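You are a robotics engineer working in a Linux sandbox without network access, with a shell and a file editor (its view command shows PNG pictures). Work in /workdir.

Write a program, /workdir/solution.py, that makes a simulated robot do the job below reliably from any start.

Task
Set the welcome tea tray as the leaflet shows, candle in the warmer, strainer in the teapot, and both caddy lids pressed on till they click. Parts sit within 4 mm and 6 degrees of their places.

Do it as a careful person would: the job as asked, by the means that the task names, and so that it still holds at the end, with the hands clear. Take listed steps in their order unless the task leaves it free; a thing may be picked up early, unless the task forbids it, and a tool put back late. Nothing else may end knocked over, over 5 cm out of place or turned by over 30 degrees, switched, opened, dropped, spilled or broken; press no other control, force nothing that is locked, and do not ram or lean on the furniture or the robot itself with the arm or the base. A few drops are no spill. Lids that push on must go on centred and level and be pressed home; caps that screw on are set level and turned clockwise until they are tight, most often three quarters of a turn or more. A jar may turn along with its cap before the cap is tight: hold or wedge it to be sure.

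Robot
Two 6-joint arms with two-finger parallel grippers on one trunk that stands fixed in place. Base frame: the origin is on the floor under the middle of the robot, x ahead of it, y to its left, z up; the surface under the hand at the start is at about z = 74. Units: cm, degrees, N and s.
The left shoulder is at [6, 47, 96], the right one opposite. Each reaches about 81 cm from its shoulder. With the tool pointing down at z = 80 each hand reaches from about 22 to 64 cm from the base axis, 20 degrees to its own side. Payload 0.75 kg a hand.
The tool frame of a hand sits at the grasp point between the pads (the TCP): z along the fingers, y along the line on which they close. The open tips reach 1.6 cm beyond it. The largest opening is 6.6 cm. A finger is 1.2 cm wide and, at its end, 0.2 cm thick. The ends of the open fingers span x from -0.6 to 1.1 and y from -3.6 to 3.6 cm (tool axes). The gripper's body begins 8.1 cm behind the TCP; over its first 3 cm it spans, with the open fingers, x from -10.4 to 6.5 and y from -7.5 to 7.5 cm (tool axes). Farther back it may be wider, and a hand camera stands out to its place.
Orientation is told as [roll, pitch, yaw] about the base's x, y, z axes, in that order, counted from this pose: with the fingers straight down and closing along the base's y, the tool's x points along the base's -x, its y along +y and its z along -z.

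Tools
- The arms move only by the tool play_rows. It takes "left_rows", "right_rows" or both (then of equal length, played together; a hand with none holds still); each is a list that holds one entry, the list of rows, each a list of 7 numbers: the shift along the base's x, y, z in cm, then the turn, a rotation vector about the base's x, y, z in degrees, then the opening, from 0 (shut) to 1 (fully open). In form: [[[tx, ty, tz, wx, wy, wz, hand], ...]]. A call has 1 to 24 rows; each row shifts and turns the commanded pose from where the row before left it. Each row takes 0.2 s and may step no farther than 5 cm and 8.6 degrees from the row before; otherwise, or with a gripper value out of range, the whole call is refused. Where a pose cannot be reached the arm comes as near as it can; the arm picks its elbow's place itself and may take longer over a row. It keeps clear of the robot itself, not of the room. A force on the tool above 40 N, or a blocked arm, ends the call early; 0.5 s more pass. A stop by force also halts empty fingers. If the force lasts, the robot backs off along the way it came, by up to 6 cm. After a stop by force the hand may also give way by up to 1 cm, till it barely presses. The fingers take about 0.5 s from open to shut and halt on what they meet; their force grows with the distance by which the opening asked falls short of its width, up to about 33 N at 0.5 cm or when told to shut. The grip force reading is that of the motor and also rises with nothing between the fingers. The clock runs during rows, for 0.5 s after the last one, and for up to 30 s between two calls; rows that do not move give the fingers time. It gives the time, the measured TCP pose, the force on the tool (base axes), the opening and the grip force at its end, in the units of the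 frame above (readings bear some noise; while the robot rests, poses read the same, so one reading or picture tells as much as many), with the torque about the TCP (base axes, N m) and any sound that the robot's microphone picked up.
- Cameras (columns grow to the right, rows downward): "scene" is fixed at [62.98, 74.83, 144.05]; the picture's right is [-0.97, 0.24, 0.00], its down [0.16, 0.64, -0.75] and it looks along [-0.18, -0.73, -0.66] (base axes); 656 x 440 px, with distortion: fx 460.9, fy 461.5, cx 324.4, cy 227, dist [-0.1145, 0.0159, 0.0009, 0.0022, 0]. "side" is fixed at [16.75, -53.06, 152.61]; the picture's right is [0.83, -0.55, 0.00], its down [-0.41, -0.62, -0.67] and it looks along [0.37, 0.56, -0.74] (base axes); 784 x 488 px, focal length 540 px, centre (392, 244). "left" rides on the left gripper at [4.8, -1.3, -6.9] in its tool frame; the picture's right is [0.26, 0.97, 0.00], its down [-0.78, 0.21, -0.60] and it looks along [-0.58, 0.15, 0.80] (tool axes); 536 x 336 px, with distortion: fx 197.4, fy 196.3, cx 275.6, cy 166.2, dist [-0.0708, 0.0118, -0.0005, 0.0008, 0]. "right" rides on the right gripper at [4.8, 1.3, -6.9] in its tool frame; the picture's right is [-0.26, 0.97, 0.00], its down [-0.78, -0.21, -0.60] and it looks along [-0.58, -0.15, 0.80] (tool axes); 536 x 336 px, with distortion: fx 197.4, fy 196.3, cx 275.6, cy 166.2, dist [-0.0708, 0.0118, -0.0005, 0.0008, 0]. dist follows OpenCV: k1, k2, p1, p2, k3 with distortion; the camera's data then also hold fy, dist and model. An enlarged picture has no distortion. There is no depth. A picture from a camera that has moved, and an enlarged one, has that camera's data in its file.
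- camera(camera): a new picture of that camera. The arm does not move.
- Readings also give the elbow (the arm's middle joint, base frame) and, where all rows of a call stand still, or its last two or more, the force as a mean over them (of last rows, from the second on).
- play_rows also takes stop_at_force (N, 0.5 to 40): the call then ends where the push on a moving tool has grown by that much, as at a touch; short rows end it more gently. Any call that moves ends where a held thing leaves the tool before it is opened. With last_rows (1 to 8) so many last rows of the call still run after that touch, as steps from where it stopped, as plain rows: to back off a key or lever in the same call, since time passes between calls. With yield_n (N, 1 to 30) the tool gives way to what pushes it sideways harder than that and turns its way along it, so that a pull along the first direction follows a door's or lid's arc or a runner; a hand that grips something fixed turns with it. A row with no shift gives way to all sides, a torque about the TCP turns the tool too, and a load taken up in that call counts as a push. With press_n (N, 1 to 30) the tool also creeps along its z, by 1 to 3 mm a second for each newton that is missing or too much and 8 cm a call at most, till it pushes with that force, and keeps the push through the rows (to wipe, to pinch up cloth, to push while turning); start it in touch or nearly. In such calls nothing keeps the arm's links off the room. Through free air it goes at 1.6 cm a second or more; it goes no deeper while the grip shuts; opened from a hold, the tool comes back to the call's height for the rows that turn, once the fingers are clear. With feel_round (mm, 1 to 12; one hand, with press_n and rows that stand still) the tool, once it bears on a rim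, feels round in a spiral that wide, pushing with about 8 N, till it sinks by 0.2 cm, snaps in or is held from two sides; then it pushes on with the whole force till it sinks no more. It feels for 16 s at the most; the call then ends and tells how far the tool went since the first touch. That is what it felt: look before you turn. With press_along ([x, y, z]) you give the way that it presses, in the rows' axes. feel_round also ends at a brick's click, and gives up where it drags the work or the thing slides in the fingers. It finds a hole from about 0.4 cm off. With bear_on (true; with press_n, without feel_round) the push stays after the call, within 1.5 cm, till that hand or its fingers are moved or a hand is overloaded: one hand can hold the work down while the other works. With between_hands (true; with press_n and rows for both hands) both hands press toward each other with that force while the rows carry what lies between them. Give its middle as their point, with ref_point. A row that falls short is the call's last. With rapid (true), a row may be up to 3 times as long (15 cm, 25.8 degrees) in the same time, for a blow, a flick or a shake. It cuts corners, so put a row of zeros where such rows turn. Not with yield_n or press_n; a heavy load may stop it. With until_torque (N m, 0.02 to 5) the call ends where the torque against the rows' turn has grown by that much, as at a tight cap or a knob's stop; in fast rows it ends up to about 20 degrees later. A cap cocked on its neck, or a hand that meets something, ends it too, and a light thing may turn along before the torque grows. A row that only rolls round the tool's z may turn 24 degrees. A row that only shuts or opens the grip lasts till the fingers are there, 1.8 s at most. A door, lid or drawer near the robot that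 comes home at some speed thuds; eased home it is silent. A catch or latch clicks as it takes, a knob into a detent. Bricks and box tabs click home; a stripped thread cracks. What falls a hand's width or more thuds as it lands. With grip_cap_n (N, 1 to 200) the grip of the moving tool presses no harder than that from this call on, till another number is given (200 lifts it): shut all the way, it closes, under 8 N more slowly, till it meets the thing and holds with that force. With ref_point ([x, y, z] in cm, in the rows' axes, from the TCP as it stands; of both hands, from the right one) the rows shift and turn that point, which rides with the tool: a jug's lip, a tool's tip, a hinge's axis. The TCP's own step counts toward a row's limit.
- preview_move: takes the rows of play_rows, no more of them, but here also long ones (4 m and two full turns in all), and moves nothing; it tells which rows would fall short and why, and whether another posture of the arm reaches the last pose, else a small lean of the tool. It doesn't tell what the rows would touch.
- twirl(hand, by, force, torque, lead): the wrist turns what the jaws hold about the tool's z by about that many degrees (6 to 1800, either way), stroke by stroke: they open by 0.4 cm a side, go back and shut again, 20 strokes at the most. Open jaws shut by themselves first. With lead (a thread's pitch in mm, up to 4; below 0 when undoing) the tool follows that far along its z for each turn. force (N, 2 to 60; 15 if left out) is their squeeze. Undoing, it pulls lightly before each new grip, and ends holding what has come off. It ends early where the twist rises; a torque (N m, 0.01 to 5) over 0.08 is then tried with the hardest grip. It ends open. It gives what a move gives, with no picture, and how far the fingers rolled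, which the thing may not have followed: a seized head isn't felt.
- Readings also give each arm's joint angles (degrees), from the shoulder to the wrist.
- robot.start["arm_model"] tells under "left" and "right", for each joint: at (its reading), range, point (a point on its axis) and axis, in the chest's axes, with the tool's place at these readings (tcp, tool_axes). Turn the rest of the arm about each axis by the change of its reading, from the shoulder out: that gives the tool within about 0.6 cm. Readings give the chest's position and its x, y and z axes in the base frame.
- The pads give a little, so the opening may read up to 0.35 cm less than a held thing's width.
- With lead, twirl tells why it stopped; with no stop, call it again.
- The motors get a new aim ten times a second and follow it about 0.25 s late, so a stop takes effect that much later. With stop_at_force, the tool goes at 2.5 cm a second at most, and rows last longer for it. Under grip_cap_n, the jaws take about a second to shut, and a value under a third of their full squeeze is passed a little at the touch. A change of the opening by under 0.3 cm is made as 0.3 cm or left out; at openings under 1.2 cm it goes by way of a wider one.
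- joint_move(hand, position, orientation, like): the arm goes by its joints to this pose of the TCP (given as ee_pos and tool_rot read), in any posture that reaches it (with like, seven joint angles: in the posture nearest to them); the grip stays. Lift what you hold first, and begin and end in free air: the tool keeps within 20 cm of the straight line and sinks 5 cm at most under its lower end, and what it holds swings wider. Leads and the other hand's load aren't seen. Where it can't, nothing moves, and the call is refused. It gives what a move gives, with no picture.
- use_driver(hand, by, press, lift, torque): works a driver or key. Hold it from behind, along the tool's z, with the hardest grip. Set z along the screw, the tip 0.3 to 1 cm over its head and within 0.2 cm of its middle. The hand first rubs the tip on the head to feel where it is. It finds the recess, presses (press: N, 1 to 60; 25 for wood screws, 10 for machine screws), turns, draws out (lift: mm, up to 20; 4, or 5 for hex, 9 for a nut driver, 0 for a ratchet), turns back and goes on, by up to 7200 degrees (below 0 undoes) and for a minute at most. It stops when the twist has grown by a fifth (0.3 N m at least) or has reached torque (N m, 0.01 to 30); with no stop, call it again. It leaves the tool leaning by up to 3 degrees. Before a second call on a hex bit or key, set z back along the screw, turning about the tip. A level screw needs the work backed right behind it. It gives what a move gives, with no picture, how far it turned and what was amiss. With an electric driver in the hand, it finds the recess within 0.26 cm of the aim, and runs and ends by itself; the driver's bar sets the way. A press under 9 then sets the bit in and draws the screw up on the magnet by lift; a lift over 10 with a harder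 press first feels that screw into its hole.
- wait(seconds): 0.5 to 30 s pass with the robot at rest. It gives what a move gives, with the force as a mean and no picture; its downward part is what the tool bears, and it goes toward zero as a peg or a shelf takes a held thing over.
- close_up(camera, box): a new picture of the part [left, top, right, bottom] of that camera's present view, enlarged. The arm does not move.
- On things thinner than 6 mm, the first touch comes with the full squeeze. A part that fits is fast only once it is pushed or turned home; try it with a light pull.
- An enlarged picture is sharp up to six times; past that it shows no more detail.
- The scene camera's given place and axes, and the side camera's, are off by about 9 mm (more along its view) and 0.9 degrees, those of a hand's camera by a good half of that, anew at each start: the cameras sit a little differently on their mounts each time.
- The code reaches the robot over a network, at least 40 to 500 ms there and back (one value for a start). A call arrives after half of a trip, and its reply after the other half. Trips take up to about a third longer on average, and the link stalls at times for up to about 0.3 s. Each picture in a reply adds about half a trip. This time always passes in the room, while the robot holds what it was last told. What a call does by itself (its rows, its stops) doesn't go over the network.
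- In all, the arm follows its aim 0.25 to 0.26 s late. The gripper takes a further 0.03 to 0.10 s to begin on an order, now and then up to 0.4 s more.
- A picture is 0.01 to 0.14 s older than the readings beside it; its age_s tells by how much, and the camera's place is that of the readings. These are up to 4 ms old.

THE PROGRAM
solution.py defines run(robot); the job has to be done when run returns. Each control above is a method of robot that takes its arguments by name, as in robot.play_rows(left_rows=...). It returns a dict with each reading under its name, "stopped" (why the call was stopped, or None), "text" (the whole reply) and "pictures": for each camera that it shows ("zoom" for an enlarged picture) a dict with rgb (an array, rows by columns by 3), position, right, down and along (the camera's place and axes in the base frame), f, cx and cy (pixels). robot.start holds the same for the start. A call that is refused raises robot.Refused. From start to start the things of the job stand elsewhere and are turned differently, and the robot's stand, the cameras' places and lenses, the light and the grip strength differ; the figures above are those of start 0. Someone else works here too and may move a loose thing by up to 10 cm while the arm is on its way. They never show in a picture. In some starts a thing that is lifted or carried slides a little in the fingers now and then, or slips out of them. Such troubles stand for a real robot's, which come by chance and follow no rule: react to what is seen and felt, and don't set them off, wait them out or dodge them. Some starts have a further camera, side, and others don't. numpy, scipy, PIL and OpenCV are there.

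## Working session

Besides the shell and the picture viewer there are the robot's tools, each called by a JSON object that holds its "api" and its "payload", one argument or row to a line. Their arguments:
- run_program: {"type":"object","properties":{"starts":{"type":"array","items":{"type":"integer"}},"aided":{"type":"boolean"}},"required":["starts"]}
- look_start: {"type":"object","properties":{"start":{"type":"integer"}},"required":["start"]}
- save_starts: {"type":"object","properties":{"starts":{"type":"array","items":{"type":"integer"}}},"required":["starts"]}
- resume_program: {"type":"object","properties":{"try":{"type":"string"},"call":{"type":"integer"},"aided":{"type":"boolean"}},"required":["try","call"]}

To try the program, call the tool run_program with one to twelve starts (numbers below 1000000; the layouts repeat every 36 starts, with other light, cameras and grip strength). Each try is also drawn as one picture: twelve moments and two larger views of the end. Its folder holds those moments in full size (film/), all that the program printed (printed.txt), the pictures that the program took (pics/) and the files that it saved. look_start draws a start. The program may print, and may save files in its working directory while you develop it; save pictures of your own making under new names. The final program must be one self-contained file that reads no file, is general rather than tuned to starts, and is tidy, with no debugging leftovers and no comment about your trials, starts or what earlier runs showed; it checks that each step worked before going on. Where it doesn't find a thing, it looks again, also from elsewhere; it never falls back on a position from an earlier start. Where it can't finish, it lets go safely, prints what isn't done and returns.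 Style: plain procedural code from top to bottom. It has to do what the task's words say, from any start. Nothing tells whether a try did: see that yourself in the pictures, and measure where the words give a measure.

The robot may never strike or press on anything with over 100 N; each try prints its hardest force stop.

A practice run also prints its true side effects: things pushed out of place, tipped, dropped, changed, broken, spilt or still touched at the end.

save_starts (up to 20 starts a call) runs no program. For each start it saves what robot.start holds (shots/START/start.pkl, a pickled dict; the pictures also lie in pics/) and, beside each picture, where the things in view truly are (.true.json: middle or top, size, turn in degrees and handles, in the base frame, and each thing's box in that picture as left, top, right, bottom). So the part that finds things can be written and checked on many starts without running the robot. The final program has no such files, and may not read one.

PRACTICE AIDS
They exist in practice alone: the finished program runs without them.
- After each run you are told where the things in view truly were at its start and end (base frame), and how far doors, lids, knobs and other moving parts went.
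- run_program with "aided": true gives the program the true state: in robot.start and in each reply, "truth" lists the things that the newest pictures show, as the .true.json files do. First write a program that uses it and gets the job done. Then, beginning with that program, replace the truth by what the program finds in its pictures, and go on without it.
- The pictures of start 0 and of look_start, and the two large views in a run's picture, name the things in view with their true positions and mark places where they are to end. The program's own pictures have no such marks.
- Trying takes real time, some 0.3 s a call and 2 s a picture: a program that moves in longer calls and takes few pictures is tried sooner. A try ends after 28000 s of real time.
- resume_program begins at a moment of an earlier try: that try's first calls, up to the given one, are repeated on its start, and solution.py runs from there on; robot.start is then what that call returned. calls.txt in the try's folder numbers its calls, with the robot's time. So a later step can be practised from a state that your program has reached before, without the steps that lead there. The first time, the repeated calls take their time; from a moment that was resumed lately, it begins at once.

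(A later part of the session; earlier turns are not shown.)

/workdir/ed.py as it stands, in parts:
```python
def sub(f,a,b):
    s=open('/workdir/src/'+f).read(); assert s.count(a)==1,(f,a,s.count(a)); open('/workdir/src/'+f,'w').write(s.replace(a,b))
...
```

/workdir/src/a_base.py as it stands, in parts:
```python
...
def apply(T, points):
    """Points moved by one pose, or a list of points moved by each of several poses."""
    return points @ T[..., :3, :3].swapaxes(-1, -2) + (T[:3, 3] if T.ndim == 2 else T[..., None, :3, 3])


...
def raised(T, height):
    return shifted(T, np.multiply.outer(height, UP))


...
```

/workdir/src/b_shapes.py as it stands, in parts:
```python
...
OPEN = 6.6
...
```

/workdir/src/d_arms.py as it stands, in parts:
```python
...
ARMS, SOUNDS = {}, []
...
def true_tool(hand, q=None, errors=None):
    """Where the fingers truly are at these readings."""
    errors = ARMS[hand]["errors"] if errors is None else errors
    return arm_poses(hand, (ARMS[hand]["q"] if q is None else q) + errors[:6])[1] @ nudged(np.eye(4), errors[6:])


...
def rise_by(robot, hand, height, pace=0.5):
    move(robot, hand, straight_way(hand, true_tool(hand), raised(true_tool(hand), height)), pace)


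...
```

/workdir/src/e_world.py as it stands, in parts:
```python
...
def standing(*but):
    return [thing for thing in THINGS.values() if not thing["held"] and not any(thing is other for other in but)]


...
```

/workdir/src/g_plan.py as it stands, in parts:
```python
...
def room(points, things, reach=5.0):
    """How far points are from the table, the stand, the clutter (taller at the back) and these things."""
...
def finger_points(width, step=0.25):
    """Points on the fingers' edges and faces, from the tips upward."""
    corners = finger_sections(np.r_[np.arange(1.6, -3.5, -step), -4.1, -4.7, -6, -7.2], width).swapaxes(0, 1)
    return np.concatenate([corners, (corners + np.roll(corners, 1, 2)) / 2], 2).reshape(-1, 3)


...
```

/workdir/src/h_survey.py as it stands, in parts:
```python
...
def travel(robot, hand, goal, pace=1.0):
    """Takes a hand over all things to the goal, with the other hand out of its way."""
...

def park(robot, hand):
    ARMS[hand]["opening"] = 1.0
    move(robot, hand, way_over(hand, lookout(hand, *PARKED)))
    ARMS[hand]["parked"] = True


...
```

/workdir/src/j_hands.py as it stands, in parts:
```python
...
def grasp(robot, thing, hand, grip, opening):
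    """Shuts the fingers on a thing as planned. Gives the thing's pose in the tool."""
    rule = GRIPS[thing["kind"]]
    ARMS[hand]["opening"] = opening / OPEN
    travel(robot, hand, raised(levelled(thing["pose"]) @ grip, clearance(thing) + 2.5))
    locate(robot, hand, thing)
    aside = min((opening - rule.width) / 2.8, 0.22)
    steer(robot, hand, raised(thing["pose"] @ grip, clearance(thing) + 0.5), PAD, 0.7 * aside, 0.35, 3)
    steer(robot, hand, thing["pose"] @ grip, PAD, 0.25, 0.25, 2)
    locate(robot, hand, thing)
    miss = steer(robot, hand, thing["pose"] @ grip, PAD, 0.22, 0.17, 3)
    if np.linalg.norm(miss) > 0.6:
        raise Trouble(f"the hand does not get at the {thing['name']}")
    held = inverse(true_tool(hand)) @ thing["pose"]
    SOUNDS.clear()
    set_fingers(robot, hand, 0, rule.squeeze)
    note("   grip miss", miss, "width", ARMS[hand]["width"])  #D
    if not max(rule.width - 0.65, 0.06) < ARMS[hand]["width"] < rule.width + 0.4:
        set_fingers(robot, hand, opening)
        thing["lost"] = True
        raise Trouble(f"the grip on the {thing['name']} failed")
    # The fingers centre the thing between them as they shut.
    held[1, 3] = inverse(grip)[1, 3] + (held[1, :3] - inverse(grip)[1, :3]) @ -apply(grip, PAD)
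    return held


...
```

```bash
cd /workdir && cat src/k_task.py src/f_find.py devtail.py
```

```text
# ------------------------------------------------------------------ the job

MOST_TRIES = 8


def open_places():
    return [place for step in STEPS for place in step if not seated_in(place)]


def fitting(place):
    """The loose things that belong in this place."""
    twins = KINDS[place] in ("cap", "cup", "milk")
    return [thing for thing in standing() if not thing["seat"]
            and (thing["kind"] == KINDS[place] if twins else thing["name"] == place)]


def ready(place):
    """Whether all is done that has to be done before this place is filled."""
    support = SEATS[place][0]
    return support == "tray" or bool(seated_in(support)) and (place != "ring" or bool(seated_in("candle")))


def leg_for(thing, place, detour=False):
    return dict(plan_leg(thing, place_of(place), SEATS[place][2], detour), thing=thing, place=place)


def leg_aside(thing):
    """A leg that takes a thing, or first what lies on it, to a free spot."""
    above = [other for other in things_on(thing) if not any(other is rider for rider in riders(thing))]
    return leg_aside(above[0]) if above else leg_for(thing, thing["name"], True)


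def cheapest_leg(place):
    """The best next leg toward filling this place: with what belongs there, or with what lies in the way."""
    radius, height = extent(KINDS[place]) if place != "teapot" else section("teapot").max(0)
    shaft = np.vstack([circle(0, 0, z, r, 0.7)[0] for r in (radius, radius / 2) for z in np.arange(0, height + 3)])
    for other in in_the_way(apply(place_of(place), shaft), 0.2):
        if other["name"] != SEATS[place][0] and not any(other is thing for thing in fitting(place)):
            return leg_aside(other)
    legs = [leg_aside(thing) if len(things_on(thing)) > len(riders(thing)) else leg_for(thing, place)
            for thing in fitting(place)]
    return min(legs, key=lambda leg: leg["cost"], default={"cost": np.inf})


def access(thing, T, width):
    return min(grip_costs(hand, thing, T, width, 2.0).min() for hand in HANDS)


def prospects(things, places):
    """How hard it is to get at these things where they stand, and at these places."""
    return np.array([access(thing, levelled(thing["pose"]), GRIPS[thing["kind"]].opening) for thing in things]
                    + [access(fitting(place)[0], place_of(place), release_width(fitting(place)[0])) for place in places])


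def look_ahead(leg):
    """The leg that has to come first because this one would shut off a thing or a place; else this leg."""
    thing, end = leg["thing"], place_of(leg["place"])
    step = next(step for step in STEPS if leg["place"] in step)
    things = [other for other in standing(thing) if other["kind"] != "tray" and not other["seat"]
              and np.linalg.norm((other["pose"] - end)[:2, 3]) < 28]
    places = [place for place in open_places() if place != leg["place"] and fitting(place)
              and place not in ("ring", "teapot", "strainer", "lid")]
    before = prospects(things, places)
    kept, thing["pose"] = thing["pose"], end
    after = prospects(things, places)
    thing["pose"] = kept
    for item, now, then in zip(things + places, before, after):
        first = None
        if isinstance(item, dict):
            if then > max(TIGHT, now + 4) and not item.get("moved aside"):
                first, item["moved aside"] = leg_aside(item), True
        elif then > (now + 0.7 if item in step else max(1.6 * TIGHT, now + 6)):
            first = cheapest_leg(item if ready(item) or item == "candle" else SEATS[item][0])
        if first and np.isfinite(first["cost"]):
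            note("   first", item["name"] if isinstance(item, dict) else "place " + item, "%.1f -> %.1f" % (now, then))  #D
            return first
    return leg


def make_way(place):
    """A leg that takes a loose thing aside, if that lets a hand at what belongs in this place."""
    for thing in fitting(place):
        for other in standing(thing):
            if other["kind"] != "tray" and not other["seat"] and np.linalg.norm((other["pose"] - thing["pose"])[:2, 3]) < 22:
                other["held"] = True
                helps = np.isfinite(leg_for(thing, place)["cost"])
                other["held"] = False
                if helps and np.isfinite(leg_aside(other)["cost"]):
                    return leg_aside(other)
    return {"cost": np.inf}


def next_leg(tries):
    """The next thing to carry, in the leaflet's order. None if nothing more can be done."""
    for place in open_places():
        if place == "warmer" and tries["candle"] and not seated_in("candle"):
            place = "candle"
        elif not ready(place):
            continue
        if tries[place] < MOST_TRIES:
            leg = cheapest_leg(place)
            if not np.isfinite(leg["cost"]):
                leg = make_way(place)
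            if place == "candle" and seated_in("warmer") and (tries[place] >= 4 or not np.isfinite(leg["cost"])):
                # The candle does not go in with the warmer on the tray: the warmer comes off for it.
                tries[place] += 1
                leg = leg_aside(THINGS["warmer"])
            elif np.isfinite(leg["cost"]) and leg["spot"] is None:
                leg = look_ahead(leg)
            if np.isfinite(leg["cost"]):
                tries[leg["place"]] += 1
                return leg
    return None


def settle_tray(robot, tries):
    """The leaflet's first step: brings the empty tray within reach, if it is not. False if nothing is to be done."""
    end = plan_tray() if tries["tray"] < 7 and not things_on(THINGS["tray"]) else None
    if end is None:
        return False
    tries["tray"] += 1
    WORLD["tray goal"] = end
    legs = [leg_aside(thing) for thing in in_the_way(swept_by_tray(end), 0.8)]
    note("tray to", difference(end, THINGS["tray"]["pose"]), [(leg["thing"]["name"], leg["cost"]) for leg in legs])  #D
    if not legs:
        tries["tray"] += 1
        slide_tray(robot, end, *plan_pinch(end))
    elif np.isfinite(min(leg["cost"] for leg in legs)):
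        take(robot, min(legs, key=lambda leg: leg["cost"]))
    return True


def inspect(robot):
    """Looks at both ends of the tray once more. False if something is in doubt."""
    for x in (7.0, -8.0):
        point = apply(THINGS["tray"]["pose"], np.array([x, 0, 0]))
        hand = hand_for(point)
        ARMS[hand]["opening"] = 1.0
        for T in viewpoints(hand, point, 27.0 if x > 0 else 33.0):
            travel(robot, hand, T)
            view = look(robot, hand)
            note("inspect", {name: (round(share, 2), count) for name, (share, count) in view["found"].items()})  #D
            teapot = seated_in("teapot")
            if teapot and x < 0:
                share, T = try_pose([view], teapot, teapot["pose"], doubt_of(teapot, 0.1, 0.02, 0.1), 500)
                note("   teapot %.2f" % share, difference(T, place_of("teapot")))  #D
                teapot["lost"] |= share > 0.5 and not sits_right(teapot, T, "teapot")
            break
    return not any(thing["lost"] for thing in THINGS.values())


def advance(robot, tries):
    """Does the next thing that is called for. False when there is none."""
    held = held_thing()
    lost = [thing for thing in THINGS.values() if thing["lost"] and (thing["kind"] == "tray" or not held)]
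    caps = [thing for thing in THINGS.values() if thing["kind"] == "cap" and thing["seat"] and not thing["clicked"]
            and tries["press", thing["name"]] < 4]
    if lost:
        find_again(robot, lost[0])
    elif held:
        set_down(robot, held)
    elif caps and heard_click():
        caps[0]["clicked"] = True
        enter(caps[0], caps[0]["pose"], True)
        SOUNDS.clear()
    elif caps:
        tries["press", caps[0]["name"]] += 1
        press_home(robot, caps[0])
    elif not settle_tray(robot, tries):
        leg = next_leg(tries)
        if leg is None:
            tries["inspect"] += 1
            return tries["inspect"] < 4 and not inspect(robot)
        note(leg["thing"]["name"], "->", leg["place"], leg["hand"], "cost %.1f" % leg["cost"], "tilt %.0f" % (180 - lean(leg["grip"])), "spot", leg["spot"] is not None)  #D
        take(robot, leg)
    return True


def finish(robot):
    """Puts down what is still in the hand, takes the hands away and tells what is not done."""
    thing = held_thing()
    if thing:
        thing.update(spot=None, stalls=3)
        end = destination(thing)[1]
        travel(robot, thing["hand"], raised(end, 2.0) @ inverse(thing["grip"]), 0.8)
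        lower(robot, thing, end, 0.0, np.zeros(2))
        let_go(robot, thing, None)
    for hand in HANDS:
        if not ARMS[hand]["parked"]:
            park(robot, hand)


def run(robot):
    start_up(robot)
    if not survey(robot):
        print("Nothing is done: the tray was not found.")
        return
    tries, troubled = collections.Counter(), False
    while tries["steps"] < 200 and tries["troubles"] < 16:
        tries["steps"] += 1
        try:
            if troubled:
                troubled = False
                recover(robot)
            elif not advance(robot, tries) or held_thing() and held_thing()["stalls"] > 6:
                break
        except (Trouble, robot.Refused) as trouble:
            print(trouble)
            note("TROUBLE", trouble)  #D
            tries["troubles"] += 1
            troubled = True
    try:
        finish(robot)
    except (Trouble, robot.Refused) as trouble:
        print(trouble)
    undone = [f"{place} in its place" for place in open_places()]
    undone += [f"{thing['name']} clicked" for thing in THINGS.values() if thing["kind"] == "cap" and not thing["clicked"]]
    print("Not done: " + ", ".join(undone) if undone else "The tray is set.")
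    note("END", undone)  #D


# ------------------------------------------------------------------ finding things afresh

AREA = np.array([(22.0, -60.0), (88.0, 52.0)])
# The circles (radius, height) by which a kind of thing is spotted.
CIRCLES = {"warmer": [(4.59, 4.2), (4.24, 4.2)], "teapot": [(3.0, 7.4), (2.56, 7.4)],
           "ring": [(4.6, 0.9), (1.98, 0.9)], "cup": [(2.89, 5.1), (2.59, 5.1)], "strainer": [(3.0, 4.2), (2.19, 5.1)],
           "caddy": [(1.99, 6.0)], "lid": [(2.7, 0.9)], "cap": [(2.3, 1.6)], "milk": [(1.82, 2.5)],
           "candle": [(1.89, 1.6)]}
# Where on a thing to take its colour (radius, height), and that colour beside the table's, in logarithms:
# red less green, blue less green, brightness.
COLOURS = {"warmer": ([(1, 0.4), (3, 0.8), (4.59, 2), (4.22, 3)], (-0.16, -0.01, -0.1)),
           "teapot": ([(4.66, 4.75), (4.15, 5.82), (2.8, 7.4)], (-0.17, 0.0, 0.1)),
           "ring": ([(2.5, 0.87), (4, 0.87)], (-0.04, 0.09, 0.1)),
           "cup": ([(2.75, 5.2), (2.78, 3.5), (2.55, 4.4)], (-0.03, 0.05, 0.25)),
           "strainer": ([(2.35, 2), (2.3, 5), (2.75, 4.18), (2.19, 4)], (-0.03, 0.09, 0.1)),
           "green": ([(2.19, 0.7), (2.19, 4.1)], (-0.4, -0.26, -0.9)),
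           "red": ([(2.19, 0.7), (2.19, 4.1)], (0.7, 0.0, -0.9)),
           "lid": ([(1.7, 1.31), (2.3, 1.13)], (-0.17, 0.01, 0.25)),
           "cap": ([(0.8, 1.6), (1.7, 1.6)], (0.17, -0.62, -0.2)),
           "milk": ([(1.2, 2.5), (1.5, 2.5)], (-0.4, 0.5, -0.15)),
           "candle": ([(0.8, 1.6), (1.4, 1.6)], (-0.02, 0.04, 0.55))}


def grid(area, cell, height):
    x, y = np.meshgrid(np.arange(area[0, 0], area[1, 0], cell), np.arange(area[0, 1], area[1, 1], cell), indexing="ij")
    return np.stack([x, y, np.full_like(x, height)], -1).astype(np.float32)


def colours_at(view, points):
    """Colours beside the table's, and which of the points are in sight."""
    pixels = project(view, points)
    r, g, b = np.moveaxis(np.log(lookup(view["rgb"], pixels) + np.float32(8)), -1, 0)
    colours = np.stack([r - g, b - g, (r + g + b) / 3], -1) - ARMS[view["hand"]].get("table", 0)
    return colours, in_sight(view, points, pixels)


def learn_table_colour(hand, views):
    ARMS[hand]["table"] = 0
    samples = [colours_at(view, grid(np.array([(30, -42), (72, 42)]), 1.0, TABLE)) for view in views]
    ARMS[hand]["table"] = np.median(np.vstack([colours[seen] for colours, seen in samples]), 0)


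@functools.cache
def tray_templates():
    x, y = np.mgrid[-19:19.1:0.8, -19:19.1:0.8] - 0.1
    templates = []
    for yaw in range(0, 360, 6):
        u, v = np.moveaxis(np.stack([x, y], -1) @ rot("z", yaw)[:2, :2], -1, 0)
        out = np.maximum(abs(u) - TRAY_HALF[0], abs(v) - TRAY_HALF[1])
        floor = np.any([np.hypot(u - a, v - b) < r for name, (a, b, r) in RECESSES.items() if KINDS[name] != "caddy"], 0)
        wood, cork = (out < 0) - 1.5 * ((out > 0) & (out < 2.5)), (out < 0) * (floor - 0.25)
        templates.append((yaw, np.dstack([wood, 2 * cork]).astype(np.float32) / float((out < 0).sum())))
    return templates


def spot_tray(view):
    """The likeliest pose of the tray in this view, by its brown wood and the cork in its recesses, and a score."""
    points = grid(AREA + [(-19, -19), (19, 19)], 0.8, TABLE + TRAY_DECK)
    colours, seen = colours_at(view, points)
    wood = np.clip(colours[..., 0] / 0.07 - 0.8, 0, 1) * seen
    cork = wood * np.clip(colours[..., 2] / 0.2 + 1.6, 0, 1)
    image, best = np.dstack([wood - 0.4 * seen, cork]).astype(np.float32), (-1, None)
    for yaw, template in tray_templates():
        _, score, _, (j, i) = cv2.minMaxLoc(cv2.matchTemplate(image, template, cv2.TM_CCORR))
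        if score > best[0]:
            best = score, upright(*points[i + 24, j + 24, :2], yaw=yaw)
    return best


def edge_field(views, points):
    """Edge directions in a level plane as doubled angles, summed over the views, and how many views see each point."""
    field, count = np.zeros(points.shape[:2] + (2,), np.float32), np.zeros(points.shape[:2], np.float32)
    for view in views:
        pixels = project(view, points)
        steep = unit(view["pose"][:3, 3].astype(np.float32) - points)[..., 2]
        seen = cv2.erode(in_sight(view, points, pixels).astype(np.float32), np.ones((3, 3))) * steep ** 2
        image = cv2.GaussianBlur(lookup(view["log"], pixels), (0, 0), 0.6)
        gx, gy = cv2.Sobel(image, -1, 0, 1) / 8, cv2.Sobel(image, -1, 1, 0) / 8
        xx, yy, xy = (np.einsum("ijk,ijk->ij", a, b) for a, b in ((gx, gx), (gy, gy), (gx, gy)))
        field += np.dstack([xx - yy, 2 * xy]) * (seen / (xx + yy + 0.035 ** 2))[..., None]
        count += seen
    return field, count


def circle_spots(views, kinds, area, floor, cell=0.22):
    """For each kind the places, best first, where the views show its circles."""
    fields, spots = {}, {}
    for kind in kinds:
        score = 0
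        for radius, height in CIRCLES[kind]:
            points = grid(area, cell, floor + height)
            if height not in fields:
                fields[height] = edge_field(views, points)
            field, count = fields[height]
            x, y = np.mgrid[-25:26, -25:26] * cell
            band, angle = np.exp(-0.5 * ((np.hypot(x, y) - radius) / 0.12) ** 2), 2 * np.arctan2(y, x)
            band /= band.sum()
            match = sum(cv2.filter2D(field[..., k], -1, band * wave(angle)) for k, wave in enumerate((np.cos, np.sin)))
            score = score + match / (cv2.filter2D(count, -1, band) + 0.25) / len(CIRCLES[kind])
        peaks = np.argwhere((score == cv2.dilate(score, np.ones((9, 9)))) & (score > 0.15))
        peaks = sorted(peaks, key=lambda peak: -score[tuple(peak)])[:14]
        spots[kind] = [(float(score[tuple(peak)]), points[tuple(peak)][:2]) for peak in peaks]
    return spots


def colour_match(views, thing):
    """From 1 where the thing's place has its colour down to 0."""
    probes, colour = COLOURS.get(thing["name"]) or COLOURS[thing["kind"]]
    points = np.vstack([circle(0, 0, z, r, 0.5)[0] for r, z in probes])
    points, taken = apply(thing["pose"], points), []
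    for view in views:
        colours, seen = colours_at(view, points)
        if seen.any():
            taken.append(colours[seen][~hidden(points[seen], view["pose"][:3, 3], [thing])])
    if sum(map(len, taken)) < 5:
        return 0.0
    miss = np.vstack(taken) - colour
    tolerance = 0.045 + 0.3 * np.hypot(*colour[:2])
    return float(np.exp(-0.5 * ((miss[:, :2] ** 2).sum(1) / tolerance ** 2 + (miss[:, 2] / 0.5) ** 2)).mean())


def teapot_turn(views, T):
    """T turned so that handle and spout lie where the views show green and their edges."""
    middles = np.vstack([along(np.array(a), np.array(b), 0.3) for tube in TUBES for a, b in zip(tube, tube[1:])])
    middles = middles[abs(middles[:, 0]) > 5.2]
    turns = T @ pose(rot("z", np.arange(0, 360, 2.0)))
    points, score = apply(turns, np.c_[middles[:, 0], np.zeros(len(middles)), middles[:, 1]]), 0
    body = {"kind": "teapot", "pose": T}
    for view in views:
        colours, seen = colours_at(view, points)
        green = np.exp(-0.5 * ((colours[..., :2] - COLOURS["teapot"][1][:2]) ** 2).sum(-1) / 0.07 ** 2)
        score = score + np.where(seen, green, 0.4).mean(1)
    return turns[np.argmax(score)]


def overlaps(thing, others):
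    own = section(thing["kind"])[:, 0].max()
    for other in others:
        if other["kind"] == "tray":
            local = apply(inverse(other["pose"]), thing["pose"][:3, 3])
            if local[2] < 0.3 and (abs(local[:2]) < np.add(TRAY_HALF, own - 0.8)).all():
                return True
        elif np.linalg.norm((thing["pose"] - other["pose"])[:2, 3]) < own + section(other["kind"])[:, 0].max() - 0.9:
            return True
    return False


def spot_things(views, names, area=AREA, floor=TABLE):
    """Looks for these things standing on a level. Gives the poses of those that the views show."""
    spots, guesses = circle_spots(views, {KINDS[name] for name in names}, area, floor), []
    others = [thing for thing in standing() if thing["name"] not in names and not thing["lost"]]
    for name in names:
        for score, (x, y) in spots[KINDS[name]]:
            guess = {"name": name, "kind": KINDS[name], "pose": upright(x, y, floor)}
            if not overlaps(guess, others):
                guesses.append((score * colour_match(views, guess) ** 0.5, guess))
    chosen = {}
    for score, guess in sorted(guesses, key=lambda pair: -pair[0]):
        if score > 0.17 and guess["name"] not in chosen and not overlaps(guess, chosen.values()):
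            chosen[guess["name"]] = dict(guess, score=score)
    if "teapot" in chosen:
        chosen["teapot"]["pose"] = teapot_turn(views, chosen["teapot"]["pose"])
    return chosen


def map_clutter(views):
    """Marks where something other than the job's things stands: no view shows bare table there."""
    points = grid(AREA, 0.5, TABLE)
    bare, seen_by = np.zeros(points.shape[:2]), np.zeros(points.shape[:2])
    for view in views:
        colours, seen = colours_at(view, points)
        seen &= unit(view["pose"][:3, 3] - points)[..., 2] > 0.5
        bare += seen & (np.hypot(colours[..., 0], colours[..., 1]) < 0.06) & (abs(colours[..., 2] + 0.2) < 0.5)
        seen_by += seen
    taken = bare < 0.12 * seen_by + 0.5
    front = np.argmax((~taken).mean(1) > 0.4)
    for thing in standing():
        local = apply(inverse(thing["pose"]), points)
        taken &= np.min([distance(thing["kind"], local + UP * z) for z in np.arange(0.3, 8)], 0) > 1.3
        taken &= np.hypot(local[..., 0], local[..., 1]) > (5 if thing["kind"] == "teapot" else 0)
        taken &= np.hypot(local[..., 0], local[..., 1]) > extent(thing["kind"])[0] * (thing["kind"] not in ("tray", "teapot"))
    taken[:front + 3] = False
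    taken = cv2.morphologyEx(taken.astype(np.uint8), cv2.MORPH_OPEN, np.ones((2, 2), np.uint8))
    taken = cv2.morphologyEx(taken, cv2.MORPH_CLOSE, np.ones((5, 5), np.uint8))
    WORLD.update(clutter=cv2.distanceTransform(1 - taken, cv2.DIST_L2, 5) * 0.5 - 0.5, front=float(points[front, 0, 0]))
import pickle, time
np.set_printoptions(precision=2,suppress=True,linewidth=200,floatmode="fixed")
DEV={"calls":0,"truth":None,"t":0,"snaps":[],"moves":[],"log":None,"t0":time.time()}
NAMES={'welcome tea tray':'tray','teapot warmer':'warmer','warmer candle':'candle','steel warmer ring':'ring','green teapot':'teapot','tea strainer':'strainer','teapot lid':'lid','white tea cup':'cup','milk portion':'milk','green tea caddy':'caddy','red tea caddy':'caddy','caddy lid':'cap'}
def note(*a):
    if DEV["log"] is None: DEV["log"]=open("log.txt","w")
    DEV["log"].write("%d|"%DEV["calls"]+" ".join(map(str,a))+"\n"); DEV["log"].flush()
def snapshot(view):
    with open("snaps.pkl","ab") as f:
        pickle.dump(dict(call=view["call"],hand=view["hand"],pose=view["pose"],q=view["q"],read=view["read"],tool=view["tool"],found=view.get("found"),truth=view["truth"],
            arm={k:v for k,v in ARMS[view["hand"]].items()},things={n:dict(t) for n,t in THINGS.items()},
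            world=dict(WORLD) if view.get("found") is not None else None,arms={h:dict(a) for h,a in ARMS.items()}),f)
class Spy:
    def __init__(self,robot): self.robot,self.Refused,self.start=robot,robot.Refused,robot.start
    def __getattr__(self,name):
        def call(**k):
            r=getattr(self.robot,name)(**k); DEV["calls"]+=1
            if name=="camera": DEV["truth"]=r.get("truth")
            else:
                extra=[l for l in r["text"].split("\n") if l and not l.startswith(("left","right","chest","t:"))]
                if extra or r["stopped"]: note("      >>",r["stopped"],extra)
                with open("moves.pkl","ab") as f: pickle.dump(dict(call=DEV["calls"],name=name,k=k,aims={h:a.get("aim") for h,a in ARMS.items()},r={a:b for a,b in r.items() if a not in("text","pictures","truth")}),f)
            return r
        return call
_take_view=take_view
def take_view(robot,hand):
    v=_take_view(robot,hand); v["call"]=DEV["calls"]; v["truth"]=DEV["truth"]; return v
_run=run
def run(robot):
    try: _run(Spy(robot))
    except Exception:
        import traceback; note(traceback.format_exc()); raise
    finally: note("real %.0f cpu %.0f"%(time.time()-DEV["t0"],time.process_time()))
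```

```bash
cd /workdir && export OMP_NUM_THREADS=1 OPENBLAS_NUM_THREADS=1 && cat t_mock.py && (timeout 550 python3 t_mock.py 28 > o1.txt 2>&1 & timeout 550 python3 t_mock.py 35 19 > o2.txt 2>&1; wait; tail -40 o1.txt; tail -70 o2.txt)
```

```text
# kinematic mock: runs the whole control flow without pictures
from dev import *
import dev,copy
from t_job import setup
D=vars(dev)
class Mock:
    class Refused(Exception): pass
    def __init__(s): s.cmd={}; s.w={h:6.6 for h in HANDS}; s.n=0; s.t=0; s.q={}
    def reply(s,**x):
        r={'stopped':None,'text':''}; s.n+=1
        for h in s.cmd:
            aim=joint_angles(h,s.cmd[h])+SAG
            s.q[h]=np.clip(s.q.get(h,aim),aim-STICK,aim+STICK); q=s.q[h]; T=arm_poses(h,q)[1]
            r.update({h+'_ee_pos':T[:3,3].tolist(),h+'_tool_rot':Rotation.from_matrix(T[:3,:3]@DOWN).as_euler('xyz',degrees=True).tolist(),h+'_width':s.w[h],h+'_joint angles':np.insert(q,2,0).tolist(),h+'_contact_force':[0,0,0]})
        r.update(x); return r
    def joint_move(s,hand,position,orientation,like):
        s.cmd[hand]=pose(Rotation.from_euler('xyz',orientation,degrees=True).as_matrix()@DOWN,position); return s.reply()
    def wait(s,seconds): return s.reply()
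    def play_rows(s,**k):
        import inspect as I
        for h in HANDS:
            if h+'_rows' in k:
                rows=k[h+'_rows'][0]; assert len(rows)<=24
                for r in rows:
                    assert np.linalg.norm(r[:3])<=5 and np.linalg.norm(r[3:6])<=8.6,r
                    s.cmd[h]=nudged(s.cmd[h],np.array(r[:6]))
                s.t+=.5+.2*len(rows)
                s.w[h]=max(rows[-1][6]*6.6,GRIPS[s.target['kind']].width-.1 if s.target and rows[-1][6]==0 else 0)
        if any(f.function=='press_home' for f in I.stack()[:4]) and I.stack()[2].function=='aim_through' and I.stack()[3].function=='press_home': return s.reply(heard='snap')
        return s.reply()
R=Mock(); R.target=None
def survey(robot):
    keep={h:dict(a) for h,a in ARMS.items()}; setup(S); ARMS.update(keep)
    for h in HANDS: ARMS[h]['mount']=pose(np.array([[.26,.97,0],[-.78,.21,-.6],[-.58,.15,.8]]).T,(4.8,-1.3,-6.9))
    return True
def look(robot,hand): return {'hand':hand,'q':ARMS[hand]['q'],'found':{}}
_grasp=D['grasp']
def grasp(robot,thing,*a): R.target=thing; return _grasp(robot,thing,*a)
def recognise_tray(view): THINGS['tray']['lost']=False; return True
_way=D['way_over']; W=[]
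def way_over(hand,goal):
    w=_way(hand,goal); q=np.array([ARMS[hand]['q']]+list(w)); T=true_tool(hand,q); t=held_thing()
    fine=true_tool(hand,np.vstack([np.linspace(a,b,4) for a,b in zip(q,q[1:])]))
    g=np.minimum(room(apply(fine,carried_points(hand)),standing()).min(1),body_room(hand,fine,standing()))
    W.append((t['name'] if t else None,(T@t['grip'])[:,:3,3] if t else T[:,:3,3],g[4:-4].min() if len(g)>8 else 9,abs(np.diff(q,axis=0)).max(),q[:,2].min(),np.linalg.norm(difference(T[-1],goal)[:3])))
    return w
D.update(survey=survey,look=look,observe=lambda v,*a:{},try_pose=lambda v,t,T,d,n=0:(.8,T),grasp=grasp,recognise_tray=recognise_tray,way_over=way_over)
for S in map(int,sys.argv[1:]):
    LOG.clear(); R.__init__(); t0=time.process_time(); D['run'](R); print(S,R.n,'calls %.0f s'%R.t,'cpu %.0f'%(time.process_time()-t0),[l for l in LOG if 'TROUBLE' in l or 'press' in l or 'END' in l])
    if len(sys.argv)==2:
        for n,P,g,dq,el,e in W:
            if n or g<1.5 or dq>12 or e>.2: print(n,'gap %.1f dq %.0f elbow %.0f miss %.1f'%(g,dq,el,e),' '.join('%.0f'%(z-74) for z in P[:,2]))
    print('   min gap held %.1f empty %.1f'%(min(w[2] for w in W if w[0]),min(w[2] for w in W if not w[0])),'dq %.0f'%max(w[3] for w in W),'mean height %.1f'%np.mean([w[1][:,2].mean()-74 for w in W if w[0]])); W.clear()
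The tray is set.
28 224 calls 387 s cpu 17 ['[press cap 2 right tilt 24.0 cost 2.0]', '[press cap 1 right tilt 21.0 cost 1.7]', '[END []]']
candle gap 2.0 dq 4 elbow 63 miss 0.0 2 3 4 4 4 4 4 4 4 4 4 4 4 4 4 4 4 4 4 4 3 2 2 2 2
strainer gap 2.0 dq 4 elbow 47 miss 0.0 2 2 2 2 3 3 3 3 3 3 3 3 3 3 3 3 3 3 3 2 2 2
warmer gap 1.4 dq 3 elbow 45 miss 0.0 2 3 4 5 7 7 8 8 8 8 8 8 8 8 8 8 8 8 8 8 8 8 8 8 8 8 7 7 6 5 5 4 4 4 4 4 4
candle gap 1.8 dq 4 elbow 32 miss 0.1 2 2 2 3 3 3 3 4 4 5 5 5 5 5 5 5 5 5 5 5 5 5 6 7 8 8 8 8 8 8 8 8 8 8 8 7 7 7 5 4 4
ring gap 1.8 dq 3 elbow 46 miss 0.0 2 3 4 5 6 7 8 8 8 8 8 8 8 8 8 8 8 8 8 7 7 7 7
teapot gap 1.9 dq 4 elbow 38 miss 0.0 2 2 2 2 2 3 3 3 3 3 3 3 3 3 3 3 3 3 3 3 3 3 3 3 3 2 2 2
teapot gap 2.0 dq 6 elbow 40 miss 0.0 2 2 3 3 3 3 3 4 4 5 6 7 8 8 8 9 9 9 9 9 9 9 9 9 8
strainer gap 1.4 dq 3 elbow 39 miss 0.0 2 3 4 6 7 8 9 11 12 13 14 14 15 15 15 15 15 15 15 15 15 15 15 15 15 15 15 15 14 14 14 15 15
lid gap 1.7 dq 3 elbow 32 miss 0.0 2 2 2 3 3 3 5 5 5 5 5 6 8 9 10 12 13 14 15 15 16 16 17 17 17 17 17 17 17 16 16 16 16 16 16 16 16
green gap 2.0 dq 7 elbow 49 miss 0.0 2 2 3 3 3 4 5 5 5 5 5 5 5 5 5 5 5 5 5 5 5 5 5 5 5 4 4 4 4
red gap 1.6 dq 3 elbow 47 miss 0.0 2 2 2 3 3 3 3 5 5 5 5 5 5 5 5 5 5 5 5 5 5 5 5 4 4 4 4
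cap 2 gap 2.0 dq 14 elbow 33 miss 0.0 2 3 3 3 3 3 3 3 3 3 3 3 3 3 5 5 7 8 9 10 10 10 10 10 10 9 9
cap 1 gap 1.8 dq 4 elbow 41 miss 0.0 2 2 2 3 3 3 3 3 3 3 3 3 3 3 3 3 3 3 5 5 5 5 6 7 9 10 10 10 10 10 10 9 9 9
cup 1 gap 1.5 dq 3 elbow 65 miss 0.0 2 2 2 3 5 5 5 5 5 5 5 5 5 5 5 5 5 5 4 4 4 4
cup 2 gap 2.0 dq 4 elbow 60 miss 0.0 2 2 3 3 3 3 5 5 5 5 5 5 5 5 5 4
milk 1 gap 1.9 dq 5 elbow 55 miss 0.0 2 2 3 3 3 3 3 3 3 3 3 3 3 3 3 3 3 3 3 3 3 5 5 5 5 5 5 5 5 5 5 4 4
milk 2 gap 1.1 dq 6 elbow 56 miss 0.0 2 2 3 3 3 3 3 3 3 3 3 3 3 3 3 3 3 3 3 3 3 3 3 3 3 3 5 5 5 5 5 5 5 4 4
   min gap held 1.1 empty 1.7 dq 14 mean height 5.3
The tray is set.
35 238 calls 452 s cpu 14 ['[press cap 2 left tilt 12.0 cost 2.2]', '[press cap 1 left tilt 6.0 cost 1.8]', '[END []]']
   min gap held 0.8 empty 0.2 dq 11 mean height 7.8
The tray is set.
19 249 calls 461 s cpu 26 ['[press cap 1 right tilt 30.0 cost 2.8]', '[press cap 2 left tilt 21.0 cost 2.7]', '[END []]']
   min gap held 1.8 empty 1.6 dq 16 mean height 5.7
```

```bash
cd /workdir && export OMP_NUM_THREADS=1 OPENBLAS_NUM_THREADS=1 && (timeout 550 python3 t_mock.py 35 > o1.txt 2>&1 & timeout 550 python3 t_mock.py 12 18 22 25 27 30 32 33 > o2.txt 2>&1; wait; tail -40 o1.txt; tail -70 o2.txt)
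```

```text
The tray is set.
35 238 calls 452 s cpu 13 ['[press cap 2 left tilt 12.0 cost 2.2]', '[press cap 1 left tilt 6.0 cost 1.8]', '[END []]']
warmer gap 2.0 dq 7 elbow 42 miss 0.0 2 2 2 3 3 4 5 6 6 6 6 6 6 6 6 6 6 6 6 6 6 6 6 5 5 5 5 4 4
candle gap 1.6 dq 4 elbow 51 miss 0.0 2 2 2 2 2 3 3 3 3 3 3 3 3 3 3 4 5 6 6 6 7 8 8 8 8 8 8 8 8 8 8 8 8 7 6 5 3 2
candle gap 1.6 dq 3 elbow 57 miss 0.0 2 3 4 6 6 6 6 6 7 8 8 8 8 8 8 8 8 6 5 4
ring gap 2.4 dq 7 elbow 38 miss 0.0 2 2 3 4 5 5 6 6 6 6 6 6 6 5 5 6 8 8 8 8 8 8 8 8 8 7
teapot gap 2.3 dq 6 elbow 35 miss 0.0 2 3 3 5 5 5 5 5 5 5 5 5 6 7 7 8 9 9 9 9 9 9 9 8
strainer gap 1.9 dq 2 elbow 58 miss 0.0 2 3 5 6 8 9 10 12 13 14 15 15 15 15 15 15 15 15 15
lid gap 1.7 dq 5 elbow 68 miss 0.0 2 3 5 6 8 9 10 12 13 15 15 16 16 17 17 17 17 17 17 16 16 16 16
green gap 2.3 dq 4 elbow 36 miss 0.0 2 2 4 5 6 8 8 8 8 8 8 8 8 8 8 8 8 9 10 11 13 14 14 14 14 14 14 14 14 14 14 13 12 11 9 8 6 5 4
red gap 2.2 dq 6 elbow 36 miss 0.0 2 3 4 5 6 6 6 6 7 8 9 11 12 13 14 14 14 14 14 14 14 14 13 12 10 10 10 10 10 9 7 6 5 4
cap 2 gap 2.0 dq 7 elbow 33 miss 0.0 2 2 3 3 3 3 3 3 4 6 7 8 8 8 8 8 8 8 8 8 8 8 8 10 10 10 11 11 11 11 11 11 12 12 12 12 12 12 12 11 11 10 9
cap 1 gap 2.0 dq 6 elbow 43 miss 0.0 2 2 2 3 3 3 3 3 4 5 6 8 9 9 9 9 10 11 13 14 15 15 15 15 15 15 14 13 13 13 12 11 10 10 10 10 10 10 9
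cup 1 gap 2.0 dq 11 elbow 43 miss 0.0 2 3 5 5 5 5 5 5 5 5 6 8 9 10 10 10 10 10 10 10 10 10 10 10 8 7 5 4
cup 2 gap 1.2 dq 10 elbow 50 miss 0.0 2 3 4 4 4 4 4 4 4 3 4 6 7 8 10 11 12 13 14 14 14 14 14 13 12 10 9 8 6 5 3 2
cup 2 gap 2.1 dq 3 elbow 44 miss 0.0 2 3 4 5 6 8 9 10 10 10 10 10 10 10 10 10 10 10 10 9 9 8 7 6 5 4
milk 2 gap 1.4 dq 3 elbow 39 miss 0.0 2 2 2 3 3 3 3 3 3 3 3 3 3 3 3 5 5 5 5 5 5 5 5 5 5 5 5 5 4 4 4 4 4 4 4
milk 1 gap 0.8 dq 5 elbow 36 miss 0.0 2 3 4 5 6 6 7 8 9 10 11 13 14 14 14 14 14 14 14 14 14 14 13 13 13 12 10 9 8 6 5 4
None gap 0.2 dq 6 elbow 36 miss 0.1 7 9 10 12 13 14 16 17 18 18 18 18 18 18 19 20 21 21 21 21 21 21 21 21 20
   min gap held 0.8 empty 0.2 dq 11 mean height 7.8
The tray is set.
12 229 calls 396 s cpu 14 ['[press cap 2 right tilt 9.0 cost 0.8]', '[press cap 1 right tilt 3.0 cost 0.7]', '[END []]']
   min gap held 1.1 empty 1.8 dq 7 mean height 5.4
The tray is set.
18 239 calls 435 s cpu 11 ['[press cap 2 left tilt 36.0 cost 4.0]', '[press cap 1 right tilt 42.0 cost 4.1]', '[END []]']
   min gap held 1.1 empty 1.6 dq 11 mean height 5.2
The tray is set.
22 216 calls 385 s cpu 10 ['[press cap 1 right tilt 39.0 cost 3.5]', '[press cap 2 right tilt 24.0 cost 2.0]', '[END []]']
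   min gap held 0.8 empty 1.9 dq 9 mean height 5.4
The tray is set.
25 206 calls 361 s cpu 7 ['[press cap 1 right tilt 27.0 cost 2.2]', '[press cap 2 right tilt 18.0 cost 1.5]', '[END []]']
   min gap held 1.0 empty 1.6 dq 8 mean height 5.8
The tray is set.
27 200 calls 348 s cpu 10 ['[press cap 2 right tilt 21.0 cost 1.7]', '[press cap 1 right tilt 15.0 cost 1.2]', '[END []]']
   min gap held 1.0 empty 1.6 dq 8 mean height 5.9
The tray is set.
30 236 calls 422 s cpu 10 ['[press cap 1 right tilt 39.0 cost 3.7]', '[press cap 2 right tilt 30.0 cost 2.6]', '[END []]']
   min gap held 1.0 empty 1.4 dq 7 mean height 5.2
The tray is set.
32 231 calls 408 s cpu 15 ['[press cap 2 right tilt 9.0 cost 0.9]', '[press cap 1 right tilt 6.0 cost 0.7]', '[END []]']
   min gap held 1.2 empty 1.6 dq 8 mean height 5.0
The tray is set.
33 206 calls 368 s cpu 10 ['[press cap 2 right tilt 21.0 cost 1.6]', '[press cap 1 right tilt 12.0 cost 1.0]', '[END []]']
   min gap held 0.9 empty 1.6 dq 9 mean height 5.6
```

```bash
cd /workdir && cat ed.py && python3 - <<'E'
from ed import *
sub('h_survey.py','''def park(robot, hand):
    ARMS[hand]["opening"] = 1.0
''','''def open_on_the_way(robot, hand, width=OPEN):
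    """Sets the opening for the coming moves. First the hand rises, if the fingers have no room for it."""
    lifts = np.arange(0, 12.0)
    gaps = room(apply(raised(true_tool(hand), lifts), finger_points(width, 1.2)), standing()).min(1)
    if width > ARMS[hand]["width"] + 0.3 and gaps[0] < 1.0 < gaps.max():
        rise_by(robot, hand, lifts[np.argmax(gaps > 1.0)])
    ARMS[hand]["opening"] = width / OPEN


def park(robot, hand):
    open_on_the_way(robot, hand)
''')
sub('i_looks.py','''        ARMS[hand]["opening"] = 1.0
    for T in viewpoints''','''        open_on_the_way(robot, hand)
    for T in viewpoints''')
sub('j_hands.py','''    ARMS[hand]["opening"] = opening / OPEN
    travel(''','''    open_on_the_way(robot, hand, opening)
    travel(''')
sub('k_task.py','''        ARMS[hand]["opening"] = 1.0
''','''        open_on_the_way(robot, hand)
''')
E
export OMP_NUM_THREADS=1 OPENBLAS_NUM_THREADS=1; python3 t_mock.py 35 | tail -3; python3 build.py devtail.py
```

```text
def sub(f,a,b):
    s=open('/workdir/src/'+f).read(); assert s.count(a)==1,(f,a,s.count(a)); open('/workdir/src/'+f,'w').write(s.replace(a,b))
def between(f,a,b,new):
    s=open('/workdir/src/'+f).read(); i=s.index(a); j=s.index(b,i) if b else len(s); open('/workdir/src/'+f,'w').write(s[:i]+new+s[j:])
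milk 2 gap 1.4 dq 3 elbow 39 miss 0.0 2 2 2 3 3 3 3 3 3 3 3 3 3 3 3 5 5 5 5 5 5 5 5 5 5 5 5 5 4 4 4 4 4 4 4
milk 1 gap 0.8 dq 5 elbow 36 miss 0.0 2 3 4 5 6 6 7 8 9 10 11 13 14 14 14 14 14 14 14 14 14 14 13 13 13 12 10 9 8 6 5 4
   min gap held 0.8 empty 1.8 dq 11 mean height 7.8
2112 lines
```

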